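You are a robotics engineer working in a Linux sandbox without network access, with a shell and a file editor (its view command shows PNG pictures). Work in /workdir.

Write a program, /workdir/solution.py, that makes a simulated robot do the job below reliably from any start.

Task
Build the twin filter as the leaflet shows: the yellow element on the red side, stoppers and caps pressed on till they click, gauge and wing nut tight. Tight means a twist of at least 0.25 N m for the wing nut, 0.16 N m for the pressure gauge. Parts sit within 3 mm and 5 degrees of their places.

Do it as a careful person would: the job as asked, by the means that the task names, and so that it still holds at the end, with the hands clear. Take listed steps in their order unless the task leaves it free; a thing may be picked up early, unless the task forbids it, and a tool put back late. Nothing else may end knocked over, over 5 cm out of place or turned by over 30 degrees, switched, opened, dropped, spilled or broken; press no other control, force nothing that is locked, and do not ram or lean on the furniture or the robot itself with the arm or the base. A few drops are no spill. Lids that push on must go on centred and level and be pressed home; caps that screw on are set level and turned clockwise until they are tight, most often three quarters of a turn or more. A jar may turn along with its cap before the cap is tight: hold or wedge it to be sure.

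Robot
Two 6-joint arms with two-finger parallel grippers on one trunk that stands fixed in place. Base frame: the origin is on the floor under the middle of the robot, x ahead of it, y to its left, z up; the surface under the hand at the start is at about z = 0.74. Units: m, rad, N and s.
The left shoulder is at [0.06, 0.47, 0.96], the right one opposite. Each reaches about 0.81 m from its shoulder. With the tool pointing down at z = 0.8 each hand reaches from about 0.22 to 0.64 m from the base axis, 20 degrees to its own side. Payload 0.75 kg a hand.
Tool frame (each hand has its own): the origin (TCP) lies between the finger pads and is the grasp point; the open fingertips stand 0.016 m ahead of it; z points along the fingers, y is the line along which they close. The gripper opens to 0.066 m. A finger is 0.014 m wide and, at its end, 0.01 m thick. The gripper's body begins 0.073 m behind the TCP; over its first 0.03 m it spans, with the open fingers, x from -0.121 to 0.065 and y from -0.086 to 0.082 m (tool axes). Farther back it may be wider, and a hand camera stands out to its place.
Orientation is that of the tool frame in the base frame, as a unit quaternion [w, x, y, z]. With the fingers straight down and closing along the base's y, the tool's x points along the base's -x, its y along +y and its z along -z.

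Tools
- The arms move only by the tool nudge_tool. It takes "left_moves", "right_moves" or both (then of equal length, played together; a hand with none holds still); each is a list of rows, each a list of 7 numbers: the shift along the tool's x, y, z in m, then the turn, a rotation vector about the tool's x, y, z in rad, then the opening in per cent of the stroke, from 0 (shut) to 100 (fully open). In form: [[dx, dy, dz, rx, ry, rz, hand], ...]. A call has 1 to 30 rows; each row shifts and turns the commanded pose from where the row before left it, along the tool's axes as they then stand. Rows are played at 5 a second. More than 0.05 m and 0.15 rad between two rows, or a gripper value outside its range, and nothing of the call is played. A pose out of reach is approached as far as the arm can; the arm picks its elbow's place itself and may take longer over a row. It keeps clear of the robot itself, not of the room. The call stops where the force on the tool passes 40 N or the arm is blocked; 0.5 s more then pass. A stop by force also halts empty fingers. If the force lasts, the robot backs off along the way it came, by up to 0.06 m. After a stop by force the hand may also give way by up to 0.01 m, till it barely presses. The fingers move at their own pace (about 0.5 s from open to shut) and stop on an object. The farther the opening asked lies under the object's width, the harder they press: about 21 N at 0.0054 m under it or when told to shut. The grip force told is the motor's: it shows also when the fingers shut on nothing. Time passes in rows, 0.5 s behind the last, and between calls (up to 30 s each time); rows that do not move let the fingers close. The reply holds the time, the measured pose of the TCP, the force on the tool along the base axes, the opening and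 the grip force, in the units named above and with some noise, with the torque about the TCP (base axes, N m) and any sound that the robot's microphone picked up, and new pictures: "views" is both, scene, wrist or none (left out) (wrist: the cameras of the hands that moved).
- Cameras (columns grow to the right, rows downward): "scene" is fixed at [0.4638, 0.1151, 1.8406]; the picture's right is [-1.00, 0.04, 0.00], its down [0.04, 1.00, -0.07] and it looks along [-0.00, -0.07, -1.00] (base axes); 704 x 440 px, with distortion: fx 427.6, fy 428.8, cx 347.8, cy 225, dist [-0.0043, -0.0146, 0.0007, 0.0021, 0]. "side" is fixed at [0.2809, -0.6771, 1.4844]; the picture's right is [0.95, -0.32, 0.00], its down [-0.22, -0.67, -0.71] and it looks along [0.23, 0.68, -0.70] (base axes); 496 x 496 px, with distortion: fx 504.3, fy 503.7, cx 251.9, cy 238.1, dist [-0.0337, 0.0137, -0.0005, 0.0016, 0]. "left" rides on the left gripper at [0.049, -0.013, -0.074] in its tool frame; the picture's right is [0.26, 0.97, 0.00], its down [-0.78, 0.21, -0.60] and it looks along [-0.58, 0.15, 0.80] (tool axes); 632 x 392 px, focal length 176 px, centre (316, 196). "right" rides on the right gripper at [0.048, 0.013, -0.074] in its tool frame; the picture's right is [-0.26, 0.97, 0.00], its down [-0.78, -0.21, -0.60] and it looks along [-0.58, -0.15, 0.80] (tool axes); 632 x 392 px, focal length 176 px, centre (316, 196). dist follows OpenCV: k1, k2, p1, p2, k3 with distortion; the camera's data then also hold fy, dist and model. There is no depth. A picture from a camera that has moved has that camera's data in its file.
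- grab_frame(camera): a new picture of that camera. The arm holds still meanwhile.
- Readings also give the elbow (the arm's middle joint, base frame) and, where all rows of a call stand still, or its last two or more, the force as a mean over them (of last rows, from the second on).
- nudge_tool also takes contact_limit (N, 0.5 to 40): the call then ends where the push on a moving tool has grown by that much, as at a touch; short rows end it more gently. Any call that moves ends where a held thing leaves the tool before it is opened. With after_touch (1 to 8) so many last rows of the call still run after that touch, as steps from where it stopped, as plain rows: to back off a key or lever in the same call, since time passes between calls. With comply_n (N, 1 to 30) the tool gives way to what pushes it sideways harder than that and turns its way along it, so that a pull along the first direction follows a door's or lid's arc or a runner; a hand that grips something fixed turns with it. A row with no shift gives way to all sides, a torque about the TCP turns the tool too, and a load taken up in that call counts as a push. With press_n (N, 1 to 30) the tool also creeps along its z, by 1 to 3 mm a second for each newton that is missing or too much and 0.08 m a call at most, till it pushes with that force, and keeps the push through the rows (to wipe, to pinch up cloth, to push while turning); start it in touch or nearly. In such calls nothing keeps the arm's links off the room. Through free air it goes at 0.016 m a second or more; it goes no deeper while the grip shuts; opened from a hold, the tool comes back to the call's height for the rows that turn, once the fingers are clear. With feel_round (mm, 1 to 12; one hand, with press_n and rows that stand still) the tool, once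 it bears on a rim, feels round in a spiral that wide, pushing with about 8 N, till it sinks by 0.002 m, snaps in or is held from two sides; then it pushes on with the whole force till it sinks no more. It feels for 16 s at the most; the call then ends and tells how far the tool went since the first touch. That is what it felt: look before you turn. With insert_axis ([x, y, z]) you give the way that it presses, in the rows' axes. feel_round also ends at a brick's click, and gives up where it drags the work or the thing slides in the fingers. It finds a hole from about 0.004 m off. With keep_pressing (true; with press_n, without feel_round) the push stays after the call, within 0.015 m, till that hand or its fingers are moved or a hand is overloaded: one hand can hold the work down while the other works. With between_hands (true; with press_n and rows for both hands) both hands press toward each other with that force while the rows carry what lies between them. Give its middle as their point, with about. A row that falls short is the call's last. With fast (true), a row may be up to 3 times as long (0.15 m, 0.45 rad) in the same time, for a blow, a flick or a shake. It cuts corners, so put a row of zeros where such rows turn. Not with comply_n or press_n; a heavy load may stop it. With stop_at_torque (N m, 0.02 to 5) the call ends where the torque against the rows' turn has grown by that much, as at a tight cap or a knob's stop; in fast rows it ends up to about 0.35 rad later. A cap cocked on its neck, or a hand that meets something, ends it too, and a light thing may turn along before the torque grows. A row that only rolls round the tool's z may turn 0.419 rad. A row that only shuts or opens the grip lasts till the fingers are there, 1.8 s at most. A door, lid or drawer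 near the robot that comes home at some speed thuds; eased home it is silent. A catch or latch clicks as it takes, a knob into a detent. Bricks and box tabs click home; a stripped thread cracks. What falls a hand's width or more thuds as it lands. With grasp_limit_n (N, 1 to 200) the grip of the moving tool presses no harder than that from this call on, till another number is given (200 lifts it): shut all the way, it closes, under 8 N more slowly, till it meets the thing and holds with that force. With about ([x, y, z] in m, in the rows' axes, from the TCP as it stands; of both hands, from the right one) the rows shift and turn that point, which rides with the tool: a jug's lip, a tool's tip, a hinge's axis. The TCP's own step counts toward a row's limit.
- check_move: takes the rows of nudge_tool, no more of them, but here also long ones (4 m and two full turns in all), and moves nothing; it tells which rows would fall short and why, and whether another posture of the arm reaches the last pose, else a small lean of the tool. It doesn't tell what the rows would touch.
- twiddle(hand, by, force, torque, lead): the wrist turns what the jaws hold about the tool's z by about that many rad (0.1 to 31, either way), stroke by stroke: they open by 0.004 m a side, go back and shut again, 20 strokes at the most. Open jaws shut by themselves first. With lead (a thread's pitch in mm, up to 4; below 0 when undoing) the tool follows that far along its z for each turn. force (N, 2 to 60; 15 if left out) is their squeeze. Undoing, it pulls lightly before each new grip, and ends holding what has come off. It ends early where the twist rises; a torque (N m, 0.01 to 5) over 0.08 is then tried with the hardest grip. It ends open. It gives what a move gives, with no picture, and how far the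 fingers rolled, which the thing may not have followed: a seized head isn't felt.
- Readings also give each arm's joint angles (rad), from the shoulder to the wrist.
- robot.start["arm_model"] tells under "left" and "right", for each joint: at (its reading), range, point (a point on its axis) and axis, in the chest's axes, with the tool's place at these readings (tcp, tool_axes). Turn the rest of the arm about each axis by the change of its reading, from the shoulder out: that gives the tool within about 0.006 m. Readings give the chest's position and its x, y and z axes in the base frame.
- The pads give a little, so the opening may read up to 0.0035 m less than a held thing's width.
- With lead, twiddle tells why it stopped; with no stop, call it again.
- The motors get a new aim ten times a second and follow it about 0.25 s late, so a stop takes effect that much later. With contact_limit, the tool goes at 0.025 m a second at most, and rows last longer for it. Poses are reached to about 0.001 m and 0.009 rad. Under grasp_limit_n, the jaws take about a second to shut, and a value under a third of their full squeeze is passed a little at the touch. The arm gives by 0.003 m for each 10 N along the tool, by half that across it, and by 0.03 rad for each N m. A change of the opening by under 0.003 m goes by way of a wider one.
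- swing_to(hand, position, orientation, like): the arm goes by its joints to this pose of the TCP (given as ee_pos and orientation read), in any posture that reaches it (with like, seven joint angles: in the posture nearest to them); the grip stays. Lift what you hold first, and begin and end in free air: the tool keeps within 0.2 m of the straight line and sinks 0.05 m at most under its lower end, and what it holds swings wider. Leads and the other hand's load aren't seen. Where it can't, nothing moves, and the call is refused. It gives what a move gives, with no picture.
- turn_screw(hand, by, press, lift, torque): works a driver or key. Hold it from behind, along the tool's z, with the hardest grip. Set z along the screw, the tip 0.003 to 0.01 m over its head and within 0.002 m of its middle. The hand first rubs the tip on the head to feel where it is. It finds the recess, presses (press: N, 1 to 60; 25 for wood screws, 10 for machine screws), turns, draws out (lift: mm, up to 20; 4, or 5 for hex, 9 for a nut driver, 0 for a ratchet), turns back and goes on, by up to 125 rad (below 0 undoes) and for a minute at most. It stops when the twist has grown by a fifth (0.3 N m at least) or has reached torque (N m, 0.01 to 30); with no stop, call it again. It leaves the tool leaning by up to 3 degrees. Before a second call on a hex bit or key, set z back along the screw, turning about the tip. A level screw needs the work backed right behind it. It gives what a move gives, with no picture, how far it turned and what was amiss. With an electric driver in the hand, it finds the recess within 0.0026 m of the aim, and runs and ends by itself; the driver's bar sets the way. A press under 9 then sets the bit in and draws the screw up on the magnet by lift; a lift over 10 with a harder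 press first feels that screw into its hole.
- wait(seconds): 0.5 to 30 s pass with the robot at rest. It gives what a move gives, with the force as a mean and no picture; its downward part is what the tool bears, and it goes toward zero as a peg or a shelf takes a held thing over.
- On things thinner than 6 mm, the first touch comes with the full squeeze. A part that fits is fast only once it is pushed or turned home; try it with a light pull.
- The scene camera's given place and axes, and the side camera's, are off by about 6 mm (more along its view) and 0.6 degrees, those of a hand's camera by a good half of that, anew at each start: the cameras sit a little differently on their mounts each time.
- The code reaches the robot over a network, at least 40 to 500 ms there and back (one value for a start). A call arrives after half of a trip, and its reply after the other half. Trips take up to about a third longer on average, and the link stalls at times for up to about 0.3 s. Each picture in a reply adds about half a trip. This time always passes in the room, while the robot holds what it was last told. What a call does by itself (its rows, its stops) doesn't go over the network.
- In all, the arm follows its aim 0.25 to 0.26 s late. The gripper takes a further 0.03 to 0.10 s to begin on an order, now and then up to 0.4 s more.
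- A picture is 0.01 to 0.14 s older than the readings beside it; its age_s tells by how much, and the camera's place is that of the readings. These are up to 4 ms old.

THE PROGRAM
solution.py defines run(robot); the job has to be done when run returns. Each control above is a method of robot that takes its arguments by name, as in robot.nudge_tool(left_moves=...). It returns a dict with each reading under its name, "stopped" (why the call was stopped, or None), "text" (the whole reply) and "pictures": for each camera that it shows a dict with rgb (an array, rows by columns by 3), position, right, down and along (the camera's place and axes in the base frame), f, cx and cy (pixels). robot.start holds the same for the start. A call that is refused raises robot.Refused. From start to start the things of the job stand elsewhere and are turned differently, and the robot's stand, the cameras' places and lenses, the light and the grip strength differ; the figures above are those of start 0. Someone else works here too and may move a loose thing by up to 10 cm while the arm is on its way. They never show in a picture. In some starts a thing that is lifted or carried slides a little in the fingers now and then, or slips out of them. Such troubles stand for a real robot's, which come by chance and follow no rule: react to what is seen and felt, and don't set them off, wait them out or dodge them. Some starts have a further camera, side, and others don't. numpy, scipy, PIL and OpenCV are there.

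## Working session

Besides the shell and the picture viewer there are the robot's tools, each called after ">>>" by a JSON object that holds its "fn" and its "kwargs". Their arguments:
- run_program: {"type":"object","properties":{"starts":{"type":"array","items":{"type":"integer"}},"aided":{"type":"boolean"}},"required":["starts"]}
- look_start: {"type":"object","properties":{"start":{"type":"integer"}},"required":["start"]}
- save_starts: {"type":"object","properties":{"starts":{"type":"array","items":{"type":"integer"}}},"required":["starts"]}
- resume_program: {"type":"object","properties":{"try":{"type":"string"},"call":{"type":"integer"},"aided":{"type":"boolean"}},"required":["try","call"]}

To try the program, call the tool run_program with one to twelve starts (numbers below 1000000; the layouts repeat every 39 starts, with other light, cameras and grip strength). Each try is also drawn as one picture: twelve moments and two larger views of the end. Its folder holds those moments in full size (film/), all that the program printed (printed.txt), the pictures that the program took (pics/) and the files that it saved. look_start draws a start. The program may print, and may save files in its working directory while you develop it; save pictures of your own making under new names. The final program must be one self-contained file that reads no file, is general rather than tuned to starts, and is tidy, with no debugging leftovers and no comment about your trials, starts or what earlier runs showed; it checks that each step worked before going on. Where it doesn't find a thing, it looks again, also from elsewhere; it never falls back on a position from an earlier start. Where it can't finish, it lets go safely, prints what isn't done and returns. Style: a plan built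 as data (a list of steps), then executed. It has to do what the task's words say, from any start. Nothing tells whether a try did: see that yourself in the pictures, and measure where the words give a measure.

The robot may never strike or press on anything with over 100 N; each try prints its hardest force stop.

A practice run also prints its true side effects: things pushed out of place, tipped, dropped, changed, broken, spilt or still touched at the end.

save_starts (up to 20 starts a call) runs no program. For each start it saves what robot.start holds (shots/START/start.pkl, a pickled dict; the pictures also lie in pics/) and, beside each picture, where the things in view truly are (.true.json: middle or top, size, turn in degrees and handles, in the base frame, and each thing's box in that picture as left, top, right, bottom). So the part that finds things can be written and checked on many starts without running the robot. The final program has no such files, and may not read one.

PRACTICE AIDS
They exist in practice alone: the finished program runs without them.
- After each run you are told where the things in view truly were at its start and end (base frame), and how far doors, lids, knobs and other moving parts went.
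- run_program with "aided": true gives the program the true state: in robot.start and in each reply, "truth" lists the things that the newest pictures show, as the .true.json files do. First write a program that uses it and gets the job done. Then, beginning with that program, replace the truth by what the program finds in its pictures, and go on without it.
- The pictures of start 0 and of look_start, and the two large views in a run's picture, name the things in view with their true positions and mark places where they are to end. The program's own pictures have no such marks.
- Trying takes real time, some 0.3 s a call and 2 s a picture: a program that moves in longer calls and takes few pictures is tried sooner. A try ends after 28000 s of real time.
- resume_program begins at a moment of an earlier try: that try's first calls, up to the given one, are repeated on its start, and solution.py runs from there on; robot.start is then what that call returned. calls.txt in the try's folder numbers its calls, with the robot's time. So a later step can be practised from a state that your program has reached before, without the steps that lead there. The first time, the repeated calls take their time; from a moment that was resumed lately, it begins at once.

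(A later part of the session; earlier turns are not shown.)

```bash
cd /workdir; cat src/a_geometry.py src/b_shapes.py src/c_arm.py
```

```text
import math
from copy import copy
from dataclasses import dataclass, replace
from functools import lru_cache
from itertools import chain, combinations

import cv2
import numpy as np
from scipy.sparse.csgraph import dijkstra
from scipy.spatial import ConvexHull
from scipy.spatial.transform import Rotation

MM = 0.001
DEG = math.pi / 180
UP = np.array([0.0, 0.0, 1.0])
TABLE = 0.74
SIDES = ("left", "right")


# ---------------------------------------------------------------- rigid motions

def rot(vector):
    return cv2.Rodrigues(np.asarray(vector, float).reshape(3, 1))[0]


def rotvec(matrix):
    return Rotation.from_matrix(matrix).as_rotvec()


def rot_z(angle):
    c, s = math.cos(angle), math.sin(angle)
    return np.array([[c, -s, 0], [s, c, 0], [0, 0, 1]])


def frame(origin=(0, 0, 0), axes=None):
    pose = np.eye(4)
    pose[:3, 3] = origin
    if axes is not None:
        pose[:3, :3] = axes
    return pose


def inverse(pose):
    return frame(-pose[:3, :3].T @ pose[:3, 3], pose[:3, :3].T)


def apply(pose, points):
    return np.asarray(points, float) @ pose[:3, :3].T + pose[:3, 3]


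def shifted(pose, shift):
    return frame(pose[:3, 3] + shift, pose[:3, :3])


def nudged(pose, twist):
    """The pose shifted by twist[:3] and turned about its own origin by twist[3:]."""
    return frame(pose[:3, 3] + twist[:3], rot(twist[3:]) @ pose[:3, :3])


def offset(start, end):
    """The twist that takes start to end, see nudged."""
    return np.r_[end[:3, 3] - start[:3, 3], rotvec(end[:3, :3] @ start[:3, :3].T)]


def norm(vector):
    return float(np.linalg.norm(vector))


def unit(vector):
    return np.asarray(vector, float) / max(norm(vector), 1e-12)


def skew(v):
    return np.array([[0, -v[2], v[1]], [v[2], 0, -v[0]], [-v[1], v[0], 0.0]])


def lever(arm):
    """Maps a twist about one point to the same motion about a point that lies arm away."""
    matrix = np.eye(6)
    matrix[:3, 3:] = -skew(arm)
    return matrix


def turn_between(start, end):
    """The smallest turn, as a rotation vector, that takes one direction to the other."""
    axis = np.cross(start, end)
    return unit(axis) * math.atan2(norm(axis), float(np.dot(start, end)))


def heading(vector):
    return math.atan2(vector[1], vector[0])


def tilt(pose):
    return math.acos(max(-1.0, min(1.0, pose[2, 2])))


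def spread(shift, turn):
    """The covariance of a twist, from standard deviations in mm and degrees."""
    return np.diag(np.r_[np.broadcast_to(shift, 3) * MM, np.broadcast_to(turn, 3) * DEG] ** 2)
from a_geometry import *  #dev


# ---------------------------------------------------------------- shapes

class Shape:
    """A body of upright round and convex pieces. Sizes are given in mm.

    rounds: (x, y, radius, bore radius, bottom, top); slabs: (outline, bottom, top), the
    outline counter-clockwise; marks: polylines that show as edges but hide nothing;
    lumps: corner lists of convex pieces that hide but show no edges.
    """

    def __init__(self, rounds=(), slabs=(), marks=(), lumps=(), pitch=3.0):
        self.rounds = np.array(rounds, float).reshape(-1, 6) * MM
        self.slabs = [(np.array(outline, float) * MM, low * MM, high * MM) for outline, low, high in slabs]
        self.pitch = pitch * MM
        lines, circles = [np.array(mark, float) * MM for mark in marks], []
        for outline, low, high in self.slabs:
            loop = np.vstack([outline, outline[:1]])
            lines += [np.c_[loop, np.full(len(loop), z)] for z in (low, high)]
            lines += [np.array([[x, y, low], [x, y, high]]) for x, y in outline if high - low > 2 * self.pitch]
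        for x, y, radius, bore, low, high in self.rounds:
            heights = (low, high) if high - low > 1.5 * MM else (high,)
            circles += [(x, y, r, z) for r in (radius, bore) if r > 0 for z in heights]
        samples = [self.along(a, b) for line in lines for a, b in zip(line, line[1:])]
        samples += [self.around(*circle) for circle in circles]
        self.points = np.vstack([points for points, _ in samples])
        self.tangents = np.vstack([tangents for _, tangents in samples])
        self.low, self.high = self.points.min(0), self.points.max(0)
        self.middle = (self.low + self.high) / 2
        self.reach = float(np.linalg.norm(self.points - self.middle, axis=1).max())
        self.lumps = [np.array(lump, float) * MM for lump in lumps]
        hulls = [np.unique(ConvexHull(lump).equations.round(7), axis=0) for lump in self.lumps]
        pieces = [self.faces(*slab) for slab in self.slabs] + [(hull[:, :3], -hull[:, 3]) for hull in hulls]
        self.normals = np.vstack([normals for normals, _ in pieces] + [np.zeros((0, 3))])
        self.limits = np.concatenate([limits for _, limits in pieces] + [[]])[:, None]
        self.pieces = np.cumsum([0] + [len(limits) for _, limits in pieces])[:-1]

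    def along(self, start, end):
        count = max(1, int(norm(end - start) / self.pitch / 1.5))
        share = (np.arange(count)[:, None] + 0.5) / count
        return start + share * (end - start), np.tile(unit(end - start), (count, 1))

    def around(self, x, y, radius, z):
        count = max(12, int(2 * math.pi * radius / self.pitch))
        angle = np.arange(count) * 2 * math.pi / count
        cos, sin = np.cos(angle), np.sin(angle)
        return np.c_[x + radius * cos, y + radius * sin, np.full(count, z)], np.c_[-sin, cos, 0 * cos]

    @staticmethod
    def faces(outline, low, high):
        side = np.roll(outline, -1, 0) - outline
        normals = np.c_[side[:, 1], -side[:, 0], np.zeros(len(side))] / np.linalg.norm(side, axis=1)[:, None]
        return np.vstack([normals, UP, -UP]), np.r_[(normals[:, :2] * outline).sum(1), high, -low]

    def edges(self, eye):
        """Points and tangents of all edges, the round pieces' outlines from this eye included."""
        points, tangents = [self.points], [self.tangents]
        for x, y, radius, _, low, high in self.rounds:
            if high - low < 3.5 * MM:
                continue
            away = eye[:2] - (x, y)
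            half = math.acos(min(1.0, radius / max(norm(away), 1e-6)))
            for angle in (heading(away) - half, heading(away) + half):
                foot = np.array([x + radius * math.cos(angle), y + radius * math.sin(angle), low])
                line = self.along(foot, foot + UP * (high - low))
                points.append(line[0])
                tangents.append(line[1])
        return np.vstack(points), np.vstack(tangents)

    def hides(self, points, eye, grow=-0.3 * MM):
        """Which of the points the body, grown by that much, hides from the eye."""
        ray = eye - points
        ray = np.where(np.abs(ray) < 1e-9, 1e-9, ray)
        hidden = np.zeros(len(points), bool)
        if len(self.pieces):
            rate = self.normals @ ray.T + 1e-13
            step = (self.limits + grow - self.normals @ points.T) / rate
            enter = np.maximum.reduceat(np.where(rate < 0, step, 0), self.pieces)
            leave = np.minimum.reduceat(np.where(rate < 0, 1, step), self.pieces)
            hidden |= (np.minimum(leave, 1) > np.maximum(enter, 0)).any(0)
        if len(self.rounds):
            x, y, radius, bore, low, high = self.rounds.T[:, :, None]
            dx, dy = points[:, 0] - x, points[:, 1] - y
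            flat = ray[:, 0] ** 2 + ray[:, 1] ** 2
            nearest = -(dx * ray[:, 0] + dy * ray[:, 1]) / flat
            miss = (dx ** 2 + dy ** 2) / flat - nearest ** 2
            outer = np.sqrt(((radius + grow) ** 2 / flat - miss).clip(0))
            inner = np.sqrt((((bore > 0) * (bore - grow).clip(0)) ** 2 / flat - miss).clip(0))
            bottom, top = (low - grow - points[:, 2]) / ray[:, 2], (high + grow - points[:, 2]) / ray[:, 2]
            enter = np.maximum(np.minimum(bottom, top), nearest - outer).clip(0)
            leave = np.minimum(np.maximum(bottom, top), nearest + outer).clip(None, 1)
            hidden |= ((leave > enter) & ((enter < nearest - inner) | (leave > nearest + inner))).any(0)
        return hidden

    def distance(self, points):
        """How far each point lies from the body, bores counted as filled; below 0 inside."""
        best = np.full(len(points), 1.0)
        for piece in np.split(self.normals @ points.T - self.limits, self.pieces)[1:]:
            best = np.minimum(best, piece.max(0))
        for x, y, radius, _, low, high in self.rounds:
            side = np.hypot(points[:, 0] - x, points[:, 1] - y) - radius
            end = np.maximum(low - points[:, 2], points[:, 2] - high)
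            best = np.minimum(best, np.hypot(side.clip(0), end.clip(0)) + np.maximum(side, end).clip(None, 0))
        return best


def box(x0, x1, y0, y1, corner=0.0):
    if not corner:
        return [(x0, y0), (x1, y0), (x1, y1), (x0, y1)]
    c = corner
    return [(x0 + c, y0), (x1 - c, y0), (x1, y0 + c), (x1, y1 - c),
            (x1 - c, y1), (x0 + c, y1), (x0, y1 - c), (x0, y0 + c)]
from b_shapes import *  #dev


# ---------------------------------------------------------------- the arms

SHOULDER = np.array([0.06, 0.47, 0.0])
UPPER_ARM = np.array([0.0596, 0.0, 0.3])
FOREARM = 0.3
HAND = 0.1997
STROKE = 0.066
JOINT_LOW = np.array([-2.9, -1.7, 0.42, -2.9, 0.1, -2.97])
JOINT_HIGH = np.array([2.9, 1.17, 2.95, 2.9, 2.14, 2.97])
STIFFNESS = np.array([43.0, 265.0, 227.0, 10.0, 37.0, 10.4])
LINK_WEIGHTS = (7.8, 10.9, 11.3)
ROW_SHIFT, ROW_TURN, MOST_ROWS = 0.045, 0.14, 30
STRAIN = 26.0


class Trouble(Exception):
    """A step did not go as planned; it may be tried again."""


class Lost(Trouble):
    """Things may no longer be where they were thought to be."""


def turns(axis, angles):
    """A stack of rotations about one of the coordinate axes."""
    cos, sin = np.cos(angles), np.sin(angles)
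    a, b = (axis + 1) % 3, (axis + 2) % 3
    stack = np.zeros(np.shape(angles) + (3, 3))
    stack[..., axis, axis] = 1
    stack[..., a, a], stack[..., a, b], stack[..., b, a], stack[..., b, b] = cos, -sin, sin, cos
    return stack


def frames(origins, axes):
    origins = np.asarray(origins, float)
    stack = np.zeros(np.broadcast_shapes(origins.shape[:-1], axes.shape[:-2]) + (4, 4))
    stack[..., :3, :3], stack[..., :3, 3], stack[..., 3, 3] = axes, origins, 1
    return stack


def pointing(azimuth, lean):
    """Tool axes for fingers that point down, leaning towards the azimuth, and close level."""
    return turns(2, azimuth) @ np.diag([-1.0, 1.0, -1.0]) @ turns(1, -np.asarray(lean, float))


class Linkage:
    """The geometry of one arm. Joint vectors and poses may come in stacks."""

    def __init__(self, root):
        self.root, self.shoulder = root, root[:3, 3]

    def links(self, joints):
        """Elbow, wrist, tool pose and the six joint axes."""
        link, axes = self.root[:3, :3], []
        for index, axis in enumerate((2, 1, 1, 2, 1, 2)):
            link = link @ turns(axis, joints[..., index])
            axes.append(link[..., axis])
            if index == 1:
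                elbow = self.shoulder + link @ UPPER_ARM
        wrist = elbow + FOREARM * axes[3]
        return elbow, wrist, frames(wrist + HAND * axes[5], link), np.stack(axes, -2)

    def forward(self, joints):
        return self.links(joints)[2]

    def inverse(self, poses):
        """Joint angles for tool poses, elbow up; a wrist out of reach gives a straight elbow."""
        poses = inverse(self.root) @ poses
        x, y, z = np.moveaxis(poses[..., :3, 3] - HAND * poses[..., :3, 2], -1, 0)
        upper, kink = norm(UPPER_ARM), math.atan2(UPPER_ARM[0], UPPER_ARM[2])
        bend = np.arccos(((x * x + y * y + z * z - upper ** 2 - FOREARM ** 2) / (2 * upper * FOREARM)).clip(-1, 1))
        waist = np.arctan2(y, x)
        lift = np.arctan2(np.hypot(x, y), z) - np.arctan2(FOREARM * np.sin(bend), upper + FOREARM * np.cos(bend))
        rest = np.swapaxes(turns(2, waist) @ turns(1, lift + bend), -1, -2) @ poses[..., :3, :3]
        return np.stack([waist, lift - kink, bend + kink, np.arctan2(rest[..., 1, 2], rest[..., 0, 2]),
                         np.arccos(rest[..., 2, 2].clip(-1, 1)), np.arctan2(rest[..., 2, 1], -rest[..., 2, 0])], -1)

    def jacobian(self, joints):
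        """The tool's twist for each joint's turn, one joint a column."""
        elbow, wrist, tool, axes = self.links(joints)
        pivots = np.array([self.shoulder, self.shoulder, elbow, wrist, wrist, wrist])
        return np.c_[np.cross(axes, tool[:3, 3] - pivots), axes].T

    def burden(self, joints):
        """The torque of the arm's own weight on each joint."""
        elbow, wrist, tool, axes = self.links(joints)
        pivots = np.array([self.shoulder, self.shoulder, elbow, wrist, wrist, wrist])
        centres = (0.24 * self.shoulder + 0.76 * elbow, (elbow + wrist) / 2, apply(tool, (-0.01, 0, -0.11)))
        torque = np.zeros(6)
        for centre, weight, carriers in zip(centres, LINK_WEIGHTS, (2, 3, 6)):
            torque[:carriers] -= weight * np.cross(axes, centre - pivots)[:carriers, 2]
        return torque


class Play:
    """Learns how far each joint's command has to lead the joint, for sag and for friction.

    The lead is: drift + sag * load + sense * (friction + growth * |load|). A Kalman filter keeps
    these terms, and with them the error of the commanded pose, which the robot does not tell.
    """

    def __init__(self):
        drift, sag = [0, 0, 5e-3, 0, 0, 0], [0, -0.5, -0.5, -0.1, -0.1, 0]
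        friction, growth = [3.5e-3, 12e-3, 4e-3, 3.5e-3, 4.5e-3, 3.5e-3], [0, 0.25, 0.3, 0.1, 0.1, 0]
        self.terms = np.r_[drift, sag, friction, growth]
        doubt = np.r_[[0.002] * 3, [0.01] * 3, [3e-3] * 6, [0.2] * 6, 1e-3, 4e-3, 3e-3, [1.5e-3] * 3, [0.1] * 6]
        self.cov = np.diag(doubt ** 2)

    @staticmethod
    def basis(load, sense):
        return np.hstack([np.eye(6), np.diag(load), np.diag(sense), np.diag(sense * np.abs(load))])

    def lead(self, load, sense):
        return self.basis(load, sense) @ self.terms

    def forget_command(self):
        self.cov[:6], self.cov[:, :6] = 0, 0
        self.cov[:6, :6] = spread(5, 1)

    def sure(self):
        return np.trace(self.cov[:3, :3]) < (6 * MM) ** 2

    def learn(self, lead, load, sense, travel, jacobian):
        """Takes in the lead seen after a free move; gives the twist by which the command is off."""
        self.cov[6:12, 6:12] += np.eye(6) * 3e-3 ** 2 * min(1.0, 0.02 + norm(travel))
        basis = self.basis(load, sense)
        rows = np.hstack([-np.linalg.inv(jacobian), basis])
        scatter = np.where(np.abs(travel) > 2e-3, 2e-3, 6e-3)
        gain = self.cov @ rows.T @ np.linalg.inv(rows @ self.cov @ rows.T + np.diag(scatter ** 2))
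        change = gain @ (lead - basis @ self.terms)
        self.cov -= gain @ rows @ self.cov
        self.terms += change[6:]
        return change[:6]


class Arm:
    """Moves one arm along joint paths. Joints and poses are the true ones: readings plus offsets."""

    def __init__(self, robot, side):
        self.robot, self.side = robot, side
        sign = 1 if side == "left" else -1
        self.linkage = self.nominal = Linkage(frame(np.round(robot.start["chest position"], 2) + SHOULDER * (1, sign, 1)))
        self.signs = np.array([-sign, 1, 1, -sign, 1, -sign])
        right, down = np.array([0.256 * sign, 0.9667, 0]), np.array([-0.7757, 0.2056 * sign, -0.5966])
        axes = Rotation.from_matrix(np.array([right, down, np.cross(right, down)]).T).as_matrix()
        self.mount = frame((0.0486, -0.013 * sign, -0.074), axes)
        self.offsets, self.sense, self.play = np.zeros(6), np.zeros(6), Play()
        self.jaws, self.heard = STROKE, []
        self.part = self.held = self.grasp = None
        self.take(robot.start)
        self.command = self.nominal.forward(self.read)

    def take(self, reply):
        self.reply = reply
        self.read = np.array(reply[self.side + "_joint angles"])[[0, 1, 3, 4, 5, 6]] * self.signs
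        self.opening, self.twist = reply[self.side + "_opening"], reply[self.side + "_ft_torque"][2]
        self.strained = norm(reply[self.side + "_contact_force"]) > STRAIN
        self.heard += [line for line in reply["text"].lower().splitlines() if line.startswith("heard")]

    @property
    def joints(self):
        return self.read + self.offsets

    @property
    def pose(self):
        return self.linkage.forward(self.joints)

    def solve(self, poses):
        return self.linkage.inverse(poses)

    def room(self, joints):
        """How far the joints are from the nearest end of their ranges; below 0 out of reach."""
        read = joints - self.offsets
        return np.minimum(np.minimum(read - JOINT_LOW, JOINT_HIGH - read).min(-1), joints[..., 2] - JOINT_LOW[2])

    def aim(self, joints, sense):
        """The joint command under which the arm comes to rest at these joints."""
        return joints - self.offsets + self.play.lead(self.linkage.burden(joints) / STIFFNESS, sense)

    def lag(self):
        """How far each joint stands behind its command, beyond its play."""
        return self.nominal.inverse(self.command) - self.aim(self.joints, self.sense)

    def send(self, aims, views="none", **options):
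        """Plays joint commands as rows of tool moves; a stop ends them with Trouble."""
        poses, last = [], self.command
        for goal in self.nominal.forward(np.array(aims)):
            twist = offset(last, goal)
            count = math.ceil(max(norm(twist[:3]) / ROW_SHIFT, norm(twist[3:]) / ROW_TURN, 1e-3))
            poses += [nudged(last, twist * (index + 1) / count) for index in range(count)]
            last = goal
        while poses:
            batch, poses = [self.command] + poses[:MOST_ROWS], poses[MOST_ROWS:]
            steps = [inverse(start) @ end for start, end in zip(batch, batch[1:])]
            rows = [np.r_[step[:3, 3], rotvec(step[:3, :3]), 100 * self.jaws / STROKE].tolist() for step in steps]
            try:
                self.take(self.robot.nudge_tool(**{self.side + "_moves": rows}, views=views, **options))
            except self.robot.Refused as refusal:
                raise Trouble(f"the {self.side} arm refused a move: {refusal}") from refusal
            self.command = batch[-1]
            if "out of reach" in self.reply["text"] and not self.reply["stopped"]:
                self.command = self.nominal.forward(self.aim(self.joints, self.sense))
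                self.play.forget_command()
            if self.reply["stopped"]:
                self.command, self.sense = self.nominal.forward(self.read), np.zeros(6)
                self.play.forget_command()
                raise Lost(f"the {self.side} arm was stopped: {self.reply['stopped']}")

    def follow(self, path, wrench=None, free=True, **options):
        """Goes through the joint waypoints, taking up each joint's play before it turns back.

        A wrench (force and torque about the TCP) is what the tool is to exert meanwhile.
        """
        start = here = self.joints
        aims = []
        for index, goal in enumerate(path):
            moved = np.abs(goal - here) > 1e-3
            sense = np.where(moved, np.sign(goal - here), self.sense)
            if index == 0 and norm(sense - self.sense) > 0 and len(path) > 1:
                aims.append(self.aim(here, sense))
            self.sense, here = sense, np.where(moved, goal, here)
            aims.append(self.aim(goal, sense))
            if wrench is not None:
                aims[-1] += self.linkage.jacobian(goal).T @ wrench / STIFFNESS
        self.send(aims + aims[-1:] * 2, **options)
        if free and wrench is None and (np.abs(self.lag()).max() < 0.06 or not self.play.sure()):
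            aimed, reach = self.nominal.inverse(self.command), self.command[:3, 3] - self.nominal.shoulder
            twist = self.play.learn(aimed - self.read, self.linkage.burden(self.joints) / STIFFNESS, self.sense,
                                    self.joints - start, lever(-reach) @ self.nominal.jacobian(aimed))
            self.command = nudged(self.command, lever(reach) @ twist)

    def line(self, goal, pitch=0.01, start=None):
        """Joint waypoints for a straight move of the tool."""
        start = self.pose if start is None else start
        twist = offset(start, goal)
        count = math.ceil(max(norm(twist[:3]), 0.15 * norm(twist[3:]), 1e-6) / pitch)
        return self.solve(np.array([nudged(start, twist * (index + 1) / count) for index in range(count)]))

    def glide(self, goal, pitch=0.01, **options):
        path = self.line(goal, pitch)
        if self.room(path).min() < -0.06:
            raise Trouble(f"the {self.side} arm cannot reach that far")
        self.follow(path, **options)

    def lift(self, rise):
        """Goes straight up, as far as the arm can; a shoulder that sticks is asked again."""
        goal = shifted(self.pose, UP * rise)
        for _ in range(3):
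            path = self.line(goal)
            path = path[np.cumprod(self.room(path) > min(-0.03, self.room(self.joints))).astype(bool)]
            if len(path):
                self.follow(path)
            if self.pose[2, 3] > goal[2, 3] - 8 * MM:
                return

    def settle(self, goal, within=0.8 * MM, point=(0, 0, 0), tries=6):
        """Corrects the pose till that point of the tool is where it should be; gives the miss."""
        for attempt in range(tries + 1):
            miss = norm(apply(goal, point) - apply(self.pose, point))
            if attempt == tries or (miss < within and norm(offset(self.pose, goal)[3:]) < 0.6 * DEG):
                return miss
            self.glide(goal)

    def relax(self, wrench):
        """Takes the strain off the joints where they stand, but for that wrench."""
        self.sense = np.zeros(6)
        self.follow([self.joints], wrench=wrench)

    def stay(self, rows=1, **options):
        self.send([self.nominal.inverse(self.command)] * rows, **options)

    def grip(self, width, **options):
        """Opens or shuts the jaws where the arm stands and waits till they are there."""
        self.jaws = min(max(width, 0.0), STROKE)
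        self.stay(3, **options)
```

```bash
cd /workdir; cat src/d_fitting.py src/e_parts.py
```

```text
from c_arm import *  #dev


# ---------------------------------------------------------------- pictures and edge fitting

def to_tones(rgb):
    """Brightness and two colour differences, scaled so that like steps count alike."""
    red, green, blue = np.moveaxis(np.sqrt(np.asarray(rgb, np.float32) + 12) * 16, -1, 0)
    return np.stack([(red + green + blue) / 3, (red - green) * 0.8, (red + green - 2 * blue) * 0.4], -1)


class Picture:
    """One camera picture, made a plain pinhole view, with its edge maps.

    screens are the bodies (shape and pose) that may hide what is looked for.
    """

    BINS = 8

    def __init__(self, data):
        self.rgb = np.ascontiguousarray(data["rgb"])
        self.focal = np.array([data["f"], data.get("fy", data["f"])], float)
        self.centre = np.array([data["cx"], data["cy"]], float) - 0.5
        if "dist" in data:
            matrix = np.array([[self.focal[0], 0, self.centre[0]], [0, self.focal[1], self.centre[1]], [0, 0, 1]])
            self.rgb = cv2.undistort(self.rgb, matrix, np.array(data["dist"], float))
        axes = np.array([data["right"], data["down"], data["along"]], float).T
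        self.pose = frame(data["position"], Rotation.from_matrix(axes).as_matrix())
        self.height, self.width = self.rgb.shape[:2]
        self.tones = cv2.GaussianBlur(to_tones(self.rgb), (0, 0), 0.6)
        self.maps, self.screens = {}, []

    def among(self, bodies, shape, pose):
        """The same picture, screened also by those of the bodies that may hide some of this one."""
        view, eye = copy(self), self.pose[:3, 3]
        way, view.screens = apply(pose, shape.middle) - eye, list(self.screens)
        for other, other_pose in bodies:
            towards = apply(other_pose, other.middle) - eye
            sines = np.clip([shape.reach / norm(way), other.reach / norm(towards)], 0, 1)
            itself = other is shape and norm(way - towards) < 0.6 * shape.reach
            if not itself and math.acos(min(1.0, unit(way) @ unit(towards))) < np.arcsin(sines).sum():
                view.screens.append((other, other_pose))
        return view

    def pixels(self, local):
        """Pixels of points given in the camera's own frame."""
        return local[..., :2] / local[..., 2:].clip(5 * MM) * self.focal + self.centre

    def project(self, points):
        return self.pixels(apply(inverse(self.pose), points))

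    def rays(self, pixels):
        flat = (np.asarray(pixels, float) - self.centre) / self.focal
        return np.concatenate([flat, np.ones(flat.shape[:-1] + (1,))], -1) @ self.pose[:3, :3].T

    def on_level(self, pixels, z):
        rays = self.rays(pixels)
        return self.pose[:3, 3] + rays * (z - self.pose[2, 3]) / rays[..., 2:].clip(None, -1e-3)

    def in_sight(self, points):
        """Which of the points lie in the picture and behind no screen."""
        local = apply(inverse(self.pose), points)
        pixels = self.pixels(local)
        seen = (local[:, 2] > 0.015) & ((pixels > 3) & (pixels < (self.width - 4, self.height - 4))).all(1)
        for shape, pose in self.screens:
            if seen.any():
                back = inverse(pose)
                seen[seen] = ~shape.hides(apply(back, points[seen]), apply(back, self.pose[:3, 3]), 1.0 * MM)
        return seen

    def sample(self, maps, pixels, layers):
        """The maps' values at the pixels, each from its own layer."""
        column = (pixels[..., 0] + 0.5).astype(int).clip(0, self.width - 1)
        row = (pixels[..., 1] + 0.5).astype(int).clip(0, self.height - 1)
        return maps[layers, row, column].astype(np.float32)

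    def direction(self, normals):
        return np.round(np.arctan2(normals[:, 1], normals[:, 0]) / math.pi * self.BINS).astype(int) % self.BINS

    def edges(self):
        """For each pixel, how clear an edge it is and the angle of that edge's normal."""
        if "edges" not in self.maps:
            gx, gy = (cv2.Sobel(self.tones, cv2.CV_32F, *order, scale=1 / 8) for order in ((1, 0), (0, 1)))
            xx, yy, xy = (gx * gx).sum(2), (gy * gy).sum(2), (gx * gy).sum(2)
            power = np.hypot(xx - yy, 2 * xy)
            self.maps["edges"] = power / (power + 0.7 * cv2.blur(power, (7, 7)) + 9), np.arctan2(2 * xy, xx - yy) / 2
        return self.maps["edges"]

    def edge_map(self, slack):
        """For each edge direction, how well an edge within slack pixels agrees with it."""
        if slack not in self.maps:
            strength, angle = self.edges()
            kernel, layers = cv2.getStructuringElement(cv2.MORPH_ELLIPSE, (2 * slack + 1,) * 2), []
            for index in range(self.BINS):
                agreement = np.cos(2 * (angle - index * math.pi / self.BINS)).clip(0)
                wide = cv2.GaussianBlur(cv2.dilate(strength * agreement * agreement ** 2, kernel), (0, 0), 0.6 * slack)
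                layers.append(wide - 0.5 * cv2.blur(wide, (25, 25)))
            self.maps[slack] = np.array(layers, np.float16)
        return self.maps[slack]

    def edge_peaks(self, pixels, normals, span):
        """Offsets and weights of the edges that cross each normal within span pixels."""
        steps = np.arange(-span - 1, span + 1.01, 0.5)
        line = pixels[:, None] + steps[:, None] * normals[:, None]
        across = normals[:, None, ::-1] * (1, -1)
        profile = sum(cv2.remap(self.tones, (line + side * across).astype(np.float32), None, cv2.INTER_LINEAR,
                                borderMode=cv2.BORDER_REPLICATE) for side in (-1, 0, 1)) / 3
        slope = np.linalg.norm(profile[:, 2:] - profile[:, :-2], axis=2)
        before, here, after = slope[:, :-2], slope[:, 1:-1], slope[:, 2:]
        bend = (2 * here - before - after).clip(1e-6)
        offsets = steps[2:-2] + 0.25 * ((after - before) / bend).clip(-1, 1)
        weights = here ** 2 / (here ** 2 + 25 + 0.1 * slope.max(1, keepdims=True) ** 2)
        weights = weights * ((here > before) & (here >= after))
        best = np.argsort(-weights, axis=1)[:, :4]
        return np.take_along_axis(offsets, best, 1), np.take_along_axis(weights, best, 1)


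@dataclass
class Fit:
    """A fitted pose, its covariance, the share of edge points found and how many were in view."""
    pose: np.ndarray
    cov: np.ndarray
    score: float
    count: int
    surprise: float = 0.0

    def merit(self):
        return (self.score - 0.3) * math.sqrt(self.count) - 0.03 * self.surprise


def visible_edges(picture, shape, pose):
    """The shape's edge points (turned, about its origin) in sight, with their pixels and normals."""
    eye = apply(inverse(pose), picture.pose[:3, 3])
    points, tangents = shape.edges(eye)
    keep = np.flatnonzero(~shape.hides(points, eye))
    keep = keep[picture.in_sight(apply(pose, points[keep]))]
    pixels, ahead = picture.project(apply(pose, points[keep] + np.array([0, MM])[:, None, None] * tangents[keep]))
    normals = (ahead - pixels)[:, ::-1] * (1, -1) / np.linalg.norm(ahead - pixels, axis=1, keepdims=True).clip(1e-9)
    return points[keep] @ pose[:3, :3].T, pixels, normals


def pixel_rates(picture, pose, arms):
    """How the pixels of points at arms from the pose's origin move with a twist: (n, 2, 6)."""
    axes = picture.pose[:3, :3]
    local = (arms + pose[:3, 3] - picture.pose[:3, 3]) @ axes
    depth = local[:, 2, None, None]
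    shift = (axes.T[:2] - (local[:, :2, None] / depth) * axes.T[2]) / depth * picture.focal[:, None]
    return np.concatenate([shift, np.cross(arms[:, None], shift)], 2)


def refine(pictures, shape, pose, prior, cov, blurs=(2.5, 1.5, 0.9, 0.6)):
    """Pulls the shape's edges onto the pictures' edges, held by a prior pose with covariance."""
    stiffness = np.linalg.inv(cov)
    firmness, score, count = stiffness, 0.0, 0
    for blur in blurs:
        rows, offsets, weights = [], [], []
        for picture in pictures:
            arms, pixels, normals = visible_edges(picture, shape, pose)
            if len(arms):
                rows.append(np.einsum("ni,nij->nj", normals, pixel_rates(picture, pose, arms)))
                peaks = picture.edge_peaks(pixels, normals, math.ceil(2 * blur + 1))
                offsets.append(peaks[0])
                weights.append(peaks[1])
        if sum(map(len, rows)) < 8:
            return Fit(pose, cov, 0.0, 0)
        rows, offsets, weights = np.vstack(rows), np.vstack(offsets), np.vstack(weights)
        count, twist, pull = len(rows), np.zeros(6), offset(pose, prior)
        trust = min(1.0, math.sqrt(60 / count)) / max(blur, 0.8) ** 2
        for _ in range(4):
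            match = weights * np.exp(-0.5 * ((offsets - (rows @ twist)[:, None]) / blur) ** 2)
            share = match / (match.sum(1, keepdims=True) + 0.2)
            firmness = stiffness + trust * (rows.T * share.sum(1)) @ rows
            twist = np.linalg.solve(firmness, trust * rows.T @ (share * offsets).sum(1) + stiffness @ pull)
        score = float((weights * np.exp(-0.5 * (offsets - (rows @ twist)[:, None]) ** 2 / 0.8)).max(1).mean())
        pose = nudged(pose, twist)
    error = offset(prior, pose)
    return Fit(pose, np.linalg.inv(firmness), score, count, float(error @ stiffness @ error))


def edge_probes(pictures, shape, pose, most):
    """Up to most of the shape's edge points in sight, by picture: (picture, points, edge directions)."""
    seen = [(picture, *visible_edges(picture, shape, pose)) for picture in pictures]
    share, probes = min(1.0, most / max(1, sum(len(entry[1]) for entry in seen))), []
    for picture, arms, _, normals in seen:
        chosen = np.linspace(0, len(arms) - 1, round(share * len(arms))).astype(int)
        if len(chosen):
            probes.append((picture, arms[chosen], picture.direction(normals[chosen])))
    return probes


def rate_twists(probes, pose, twists, slack):
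    """How well the probes meet edges after each twist of the pose, and their pixels then."""
    turnings = Rotation.from_rotvec(twists[:, 3:]).as_matrix().transpose(0, 2, 1)
    values, pixels = [], []
    for picture, arms, bins in probes:
        axes, origins = picture.pose[:3, :3], pose[:3, 3] + twists[:, :3] - picture.pose[:3, 3]
        pixels.append(picture.pixels(arms @ (turnings @ axes) + (origins @ axes)[:, None]))
        values.append(picture.sample(picture.edge_map(slack), pixels[-1], bins))
    return np.hstack(values).mean(1), np.hstack(pixels)


def likely_poses(pictures, shape, prior, cov, keep, tries):
    """Tries many poses around the prior against the edge maps; gives the best that differ."""
    probes = edge_probes(pictures, shape, prior, 160)
    if sum(len(arms) for _, arms, _ in probes) < 8:
        return [prior]
    rng, root = np.random.default_rng(0), np.linalg.cholesky(cov)

    def rate(draws, slack):
        scores, pixels = rate_twists(probes, prior, draws @ root.T, slack)
        return scores - 0.003 * (draws ** 2).sum(1), pixels

    rates = np.vstack([pixel_rates(picture, prior, arms) for picture, arms, _ in probes]) @ root
    gains, ways = np.linalg.eigh(np.einsum("nij,nik->jk", rates, rates) / len(rates))
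    draws = np.vstack([np.zeros(6), rng.normal(size=(tries, 6))])
    for slack, jitter in ((3, 2.5), (3, 1.5), (1, 0.8)):
        best = draws[np.argsort(-rate(draws, slack)[0])[:min(40, tries // 20)]]
        steps = np.minimum(0.5, jitter / np.sqrt(gains.clip(1e-9))) / 1.5
        draws = np.vstack([best, np.repeat(best, 12, 0) + (rng.normal(size=(len(best) * 12, 6)) * steps) @ ways.T])
    scores, pixels = rate(draws, 1)
    found = []
    for index in np.argsort(-scores)[:200]:
        if all(np.abs(pixels[index] - pixels[other]).mean() > 1.5 for other in found):
            found.append(index)
            if len(found) == keep:
                break
    return [nudged(prior, root @ draws[index]) for index in found]


def locate(pictures, shape, prior, cov, keep=3, tries=1500):
    """The best fit of the shape near the prior pose."""
    starts = likely_poses(pictures, shape, prior, cov, keep, tries)
    return max((refine(pictures, shape, start, prior, cov) for start in starts), key=Fit.merit)


def track(pictures, shape, pose, close, wide):
    """The fit close to the pose, or one from the wider prior where that is clearly better."""
    near, far = locate(pictures, shape, pose, close, 2, 500), locate(pictures, shape, pose, wide)
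    return (far, True) if far.score > near.score + 0.08 else (near, False)


def scan(picture, shape, area, yaws=(-math.pi, math.pi), keep=6):
    """Finds a large upright thing on the table anywhere in the area (x0, x1, y0, y1)."""
    spots = np.mgrid[area[0]:area[1]:0.012, area[2]:area[3]:0.012, TABLE:TABLE + 1].reshape(3, -1).T
    edges, axes, best = picture.edge_map(3), picture.pose[:3, :3], []
    local = ((spots - picture.pose[:3, 3]) @ axes).astype(np.float32)
    for yaw in np.arange(*yaws, 0.012 / shape.reach):
        arms, _, normals = visible_edges(picture, shape, frame(spots.mean(0), rot_z(yaw)))
        chosen = np.linspace(0, len(arms) - 1, min(len(arms), 90)).astype(int)
        pixels = picture.pixels(local[:, None] + (arms[chosen] @ axes).astype(np.float32))
        scores = picture.sample(edges, pixels, picture.direction(normals[chosen])).mean(1)
        best += [(scores[index], frame(spots[index], rot_z(yaw))) for index in np.argsort(-scores)[:2]]
    poses = []
    for _, pose in sorted(best, key=lambda entry: -entry[0]):
        apart = [offset(pose, other) for other in poses]
        if len(poses) < keep and all(norm(twist[:3]) + shape.reach * norm(twist[3:]) > 0.03 for twist in apart):
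            poses.append(pose)
    fits = [locate([picture], shape, pose, spread((8, 8, 10), (0.6, 0.6, 3)), keep=2, tries=500) for pose in poses]
    return max(fits, key=Fit.merit)
from d_fitting import *  #dev


# ---------------------------------------------------------------- the things of the job

def base_shape():
    rounds = [(0, 17.8, 3.6, 0, 29.8, 184.4), (0, -36, 11.6, 5.6, 29.8, 41.3)]
    marks = [[(x, -55.7, z) for x, z in ((-44.8, 11.9), (44.8, 11.9), (44.8, 24.2), (-44.8, 24.2), (-44.8, 11.9))]]
    rim = [(0, 70), (69.4, 70), (69.4, 61.2), (76.8, 61.2), (76.8, 70), (111.7, 70), (122, 59.7), (122, 45.7),
           (113.2, 45.7), (113.2, 38.3), (122, 38.3), (122, 0)]
    for side in (-1, 1):
        rounds += [(58 * side, 17.8, *sizes) for sizes in ((20.7, 0, 29.8, 43.7), (18, 0, 46, 46), (7, 0, 46, 65.7))]
        rounds += [(82 * side, -36, *sizes) for sizes in ((15.7, 0, 29.8, 32.2), (7.05, 0, 32.2, 43.9), (5.5, 4, 46.3, 46.3))]
        marks += [[(x * side, y * half, 8) for x, y in rim] for half in (-1, 1)]
    plate = [(x, y, z) for x, y in box(-122, 122, -70, 70, 10.3) for z in (0, 7.6)]
    return Shape(rounds, [(box(-104.5, 104.5, -55.7, 51.8), 9.8, 29.8)], marks, [plate])


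def board_shapes():
    """The two wooden boards that are fixed to the table beside the base."""
    posts = [(x, y, radius, bore, 8.8, 20.8) for x in (-45, 45) for y, radius, bore in ((30, 18.9, 0), (-45, 12.9, 8))]
    rests = [(box(x - 19, x + 19, y - 1.9, y + 1.9), 8.8, 14.8) for x in (-45, 45) for y in (10.5, 49.5)]
    pegs = [(-45, -35, 11.9, 5.1, 8.8, 20), (45, -35, 3, 0, 8.8, 15.2)]
    rails = [(box(x - 4.7, x + 4.7, 15, 64.6), 8.8, 18) for x in (-45, 45)]
    return (Shape(posts, [(box(-84.7, 84.7, -69.7, 69.7), 0.5, 8.8)] + rests),
            Shape(pegs, [(box(-94.9, 94.9, -69.7, 69.7), 0.5, 8.8)] + rails))


def leaflet_shape():
    sheet = [(-208, 0, 4), (208, 0, 4), (208, 149, 261), (-208, 149, 261)]
    return Shape(marks=[sheet + sheet[:1]], lumps=[sheet + [(x, y, 0) for x in (-208, 208) for y in (0, 160)]], pitch=6)


@lru_cache(None)
def finger_shape(half_mm):
    """Both fingers, as they hide things from the hand's camera."""
    blade = [(8, 0, 16), (-1, 0, 16), (8, 2, 16), (-1, 2, 16), (19, 5, -37), (19, 23, -37), (-23, 6, -50),
             (-23, 25, -50), (19, 7, -58), (19, 25, -58), (-21, 7, -58), (-21, 25, -58)]
    knuckle = [(x, y, z) for x, z in ((19, -36), (27, -41), (30, -49), (27, -56), (19, -58)) for y in (5.5, 25)]
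    root = [(x, y, z) for x in (-20, 20) for y in (7, 25) for z in (-58, -73)]
    lumps = [[(x, side * (half_mm + y), z) for x, y, z in lump] for lump in (blade, knuckle, root) for side in (-1, 1)]
    rail = [(x, y, z) for x in (-25, 22) for y in (-100, 100) for z in (-69, -90)]
    return Shape(marks=[[(8, half_mm, 16), (-1, half_mm, 16)]], lumps=lumps + [rail])


def circle(radius, z, x=0.0):
    angles = np.linspace(0, 2 * math.pi, max(12, int(1.5 * radius)) + 1)
    return [(x + radius * math.cos(angle), radius * math.sin(angle), z) for angle in angles]


def turned(*pieces, bands=(), pitch=2.0):
    """A round part from its pieces (radius, bore, bottom, top) and the bands (radius, z) round it."""
    return Shape([(0, 0, *piece) for piece in pieces], marks=[circle(*band) for band in bands], pitch=pitch)


def nut_shape():
    wing = [(8, 2.9), (13.1, 4.4), (23.6, 14.2), (23.8, 23.8), (19.2, 27), (11.1, 21.9), (7.6, 13)]
    marks = [[(side * x, y, z) for x, z in wing] for side in (-1, 1) for y in (-2.45, 2.45)]
    marks += [[(side * x, y, z) for y in (-2.45, 2.45)] for side in (-1, 1) for x, z in wing[2:6]]
    lumps = [[(side * x, y, z) for x, z in wing for y in (-2.45, 2.45)] for side in (-1, 1)]
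    return Shape([(0, 0, 8.7, 4.4, 0.7, 12.9)], marks=marks, lumps=lumps, pitch=1.5)


def yoke_shape():
    holes = [circle(radius, z, x) for x, radius in ((-58.1, 5.85), (0, 4.75), (58.1, 5.85)) for z in (0.4, 11.6)]
    return Shape(slabs=[(box(-75, 75, -12.9, 12.9), 0.4, 11.6)], marks=holes, pitch=2.0)


@dataclass(frozen=True)
class Grip:
    """A way to hold a part: its width there and how low the fingertips reach on it, in mm.

    With cant, the hand comes tipped sideways and the part rights itself between the pads. A grip
    that is not firm slips off under a hard twist.
    """
    width: float
    tips: float
    along: float = 0.0
    azimuth: float = 0.0
    cant: float = 0.0
    cost: float = 0.0
    firm: bool = True

    def fits(self, opening):
        return -5 < opening / MM - self.width < 2


@dataclass(frozen=True, eq=False)
class Kind:
    """A sort of part. Its origin lies under its middle as it stands; sizes are in mm.

    rests are the tilts about its x, in degrees, at which it can lie on a level surface.
    """
    name: str
    paints: str
    shape: Shape
    height: float
    grips: tuple
    rests: tuple
    count: int = 1
    round: bool = True
    reversible: bool = False


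BASE, BOARDS, LEAFLET = base_shape(), board_shapes(), leaflet_shape()
BOARD_TOP, BLOCK_TOP = 9 * MM, 30 * MM
CAP_SHAPE = turned((11.87, 0, 0.7, 17.2), bands=((7.4, 0.7),), pitch=1.5)
ELEMENT_SHAPE = turned((16.7, 7.6, 0.5, 74.9), bands=((16.7, 5.5), (16.7, 70.4)))
ELEMENT_GRIPS = (Grip(34, 53), Grip(34, 35, cost=0.6), Grip(34, 8, cost=4))
GAUGE_SHAPE = turned((4.75, 0, 0.8, 8.9), (7.7, 0, 8.9, 17.6), (20, 0, 17.6, 33.7), (17.84, 0, 35, 35))
STOPPER_SHAPE = turned((7.1, 0, 1, 10.5), (15.96, 0, 10.5, 13.5), (7.64, 0, 13.5, 26.5), pitch=1.5)
TUBE_SHAPE = turned((24.8, 22.2, 1.2, 114.9), bands=((25.45, 23.3), (25.45, 81.8)), pitch=2.5)
TUBE_GRIPS = (Grip(50, 92), Grip(50, 60, cost=0.6), Grip(50, 15, cost=4))
LID_SHAPE = turned((21.35, 0, 2.5, 8.6), (26.25, 0, 8.6, 20.2), (4.7, 0, 20.2, 28.7))
YOKE_GRIPS = tuple(Grip(26, 5 if cant else 2, along, cant=cant * DEG, cost=(along / 22) ** 2 + 0.3 * abs(cant))
                   for along in (0, -18, 18, -46, 46) for cant in (0, -10, 10))
NUT_GRIPS = (Grip(48, 14, azimuth=math.pi / 2, firm=False), Grip(18, 5, cost=0.3))

GAUGE = Kind("pressure gauge", "black grey", GAUGE_SHAPE, 35, (Grip(40, 20),), (0, 48, 90, 180))
RED_CAP = Kind("red port cap", "red", CAP_SHAPE, 18, (Grip(24, 4.5),), (0, 90, 180))
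BLUE_CAP = Kind("blue port cap", "blue", CAP_SHAPE, 18, (Grip(24, 4.5),), (0, 90, 180))
RING = Kind("seal ring", "black", turned((26.75, 21.8, 0.8, 4.6)), 5, (Grip(54, 0.6),), (0, 17), count=2,
            reversible=True)
YELLOW_ELEMENT = Kind("yellow filter element", "yellow", ELEMENT_SHAPE, 75, ELEMENT_GRIPS, (0, 90, 180))
WHITE_ELEMENT = Kind("white filter element", "grey", ELEMENT_SHAPE, 75, ELEMENT_GRIPS, (0, 90, 180))
STOPPER = Kind("green stopper", "green", STOPPER_SHAPE, 27, (Grip(16, 17.5), Grip(32, 6, cost=2)), (0, 46, 123, 180),
               count=2)
TUBE = Kind("polished tube", "black grey", TUBE_SHAPE, 115, TUBE_GRIPS, (0, 90), count=2)
LID = Kind("tube lid", "grey", LID_SHAPE, 30, (Grip(53, 8.5),), (0, 90, 157), count=2)
YOKE = Kind("blue yoke", "blue", yoke_shape(), 12, YOKE_GRIPS, (0, 90), round=False, reversible=True)
NUT = Kind("wing nut", "yellow", nut_shape(), 27, NUT_GRIPS, (0, 90, 180), round=False)
EDGEWISE_YOKE = Kind("blue yoke", "blue", Shape(slabs=[(box(-75, 75, -5.6, 5.6), 0.4, 25.6)], pitch=2.0), 26,
                     tuple(Grip(53, 14, along, cost=abs(along) / 40) for along in (0, -25, 25)), (0,), round=False)
KINDS = (YOKE, RED_CAP, BLUE_CAP, YELLOW_ELEMENT, WHITE_ELEMENT, LID, GAUGE, STOPPER, TUBE, RING, NUT)


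@dataclass(frozen=True)
class Step:
    """One step of the leaflet: a part, where its origin goes on the base and how it is put on.

    mouths are the heights over that place at which the part may catch on its way down, and rest the
    height at which it stops by itself, all in mm. onto is the kind of part that it sits on, where
    that is not the base; twist is the least twist of a screwed part; berth is the least gap, in mm,
    that the hand keeps from other things; with sways the part is worked through its last mouth.
    """
    name: str
    kind: Kind
    place: tuple
    way: str
    mouths: tuple
    rest: float = 0.0
    onto: Kind = None
    twist: float = 0.0
    berth: float = 1.2
    sways: bool = False

    @property
    def seat(self):
        return frame(np.array(self.place) * MM)


@dataclass(eq=False)
class Part:
    """One part as it is known. Once it is on the base it has its step and its pose on the base.

    doubted tells that it once seemed to have moved; twist is what it last took to turn it.
    """
    kind: Kind
    pose: np.ndarray
    cov: np.ndarray
    step: Step = None
    on_base: np.ndarray = None
    done: bool = False
    doubted: bool = False
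    twist: float = 0.0

    @property
    def middle(self):
        return apply(self.pose, self.kind.shape.middle)

    @property
    def top(self):
        return apply(self.pose, self.kind.shape.points)[:, 2].max()


SEATS = (("red", -58), ("blue", 58))
PLAN = [
    Step("screw in the pressure gauge", GAUGE, (0, -36, 34.3), "screw", (7,), 3.3, twist=0.16, berth=4.5),
    Step("press the red cap on the red port", RED_CAP, (-82, -36, 32.5), "press", (14,), 1.5),
    Step("press the blue cap on the blue port", BLUE_CAP, (82, -36, 32.5), "press", (14,), 1.5),
    *[Step(f"lay a seal ring on the {side} side", RING, (x, 17.8, 29.8), "lay", (39, 16), 2, sways=True)
      for side, x in SEATS],
    Step("set the yellow element on the red side", YELLOW_ELEMENT, (-58, 17.8, 46), "lay", (22.5,)),
    Step("set the white element on the blue side", WHITE_ELEMENT, (58, 17.8, 46), "lay", (22.5,)),
    Step("press a stopper into the yellow element", STOPPER, (-58, 17.8, 111), "press", (10,), 1, YELLOW_ELEMENT),
    Step("press a stopper into the white element", STOPPER, (58, 17.8, 111), "press", (10,), 1, WHITE_ELEMENT),
    *[Step(f"set a tube on the {side} side", TUBE, (x, 17.8, 34.8), "lay", (103, 11)) for side, x in SEATS],
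    *[Step(f"put a lid on the {side} side", LID, (x, 17.8, 141.8), "lay", (8,), onto=TUBE) for side, x in SEATS],
    Step("lay the yoke over the rod and the lids", YOKE, (0, 17.8, 161.8), "lay", (22.6, 8.7)),
    Step("screw on the wing nut", NUT, (0, 17.8, 173.8), "screw", (10.6,), 7.5, twist=0.25),
]
```

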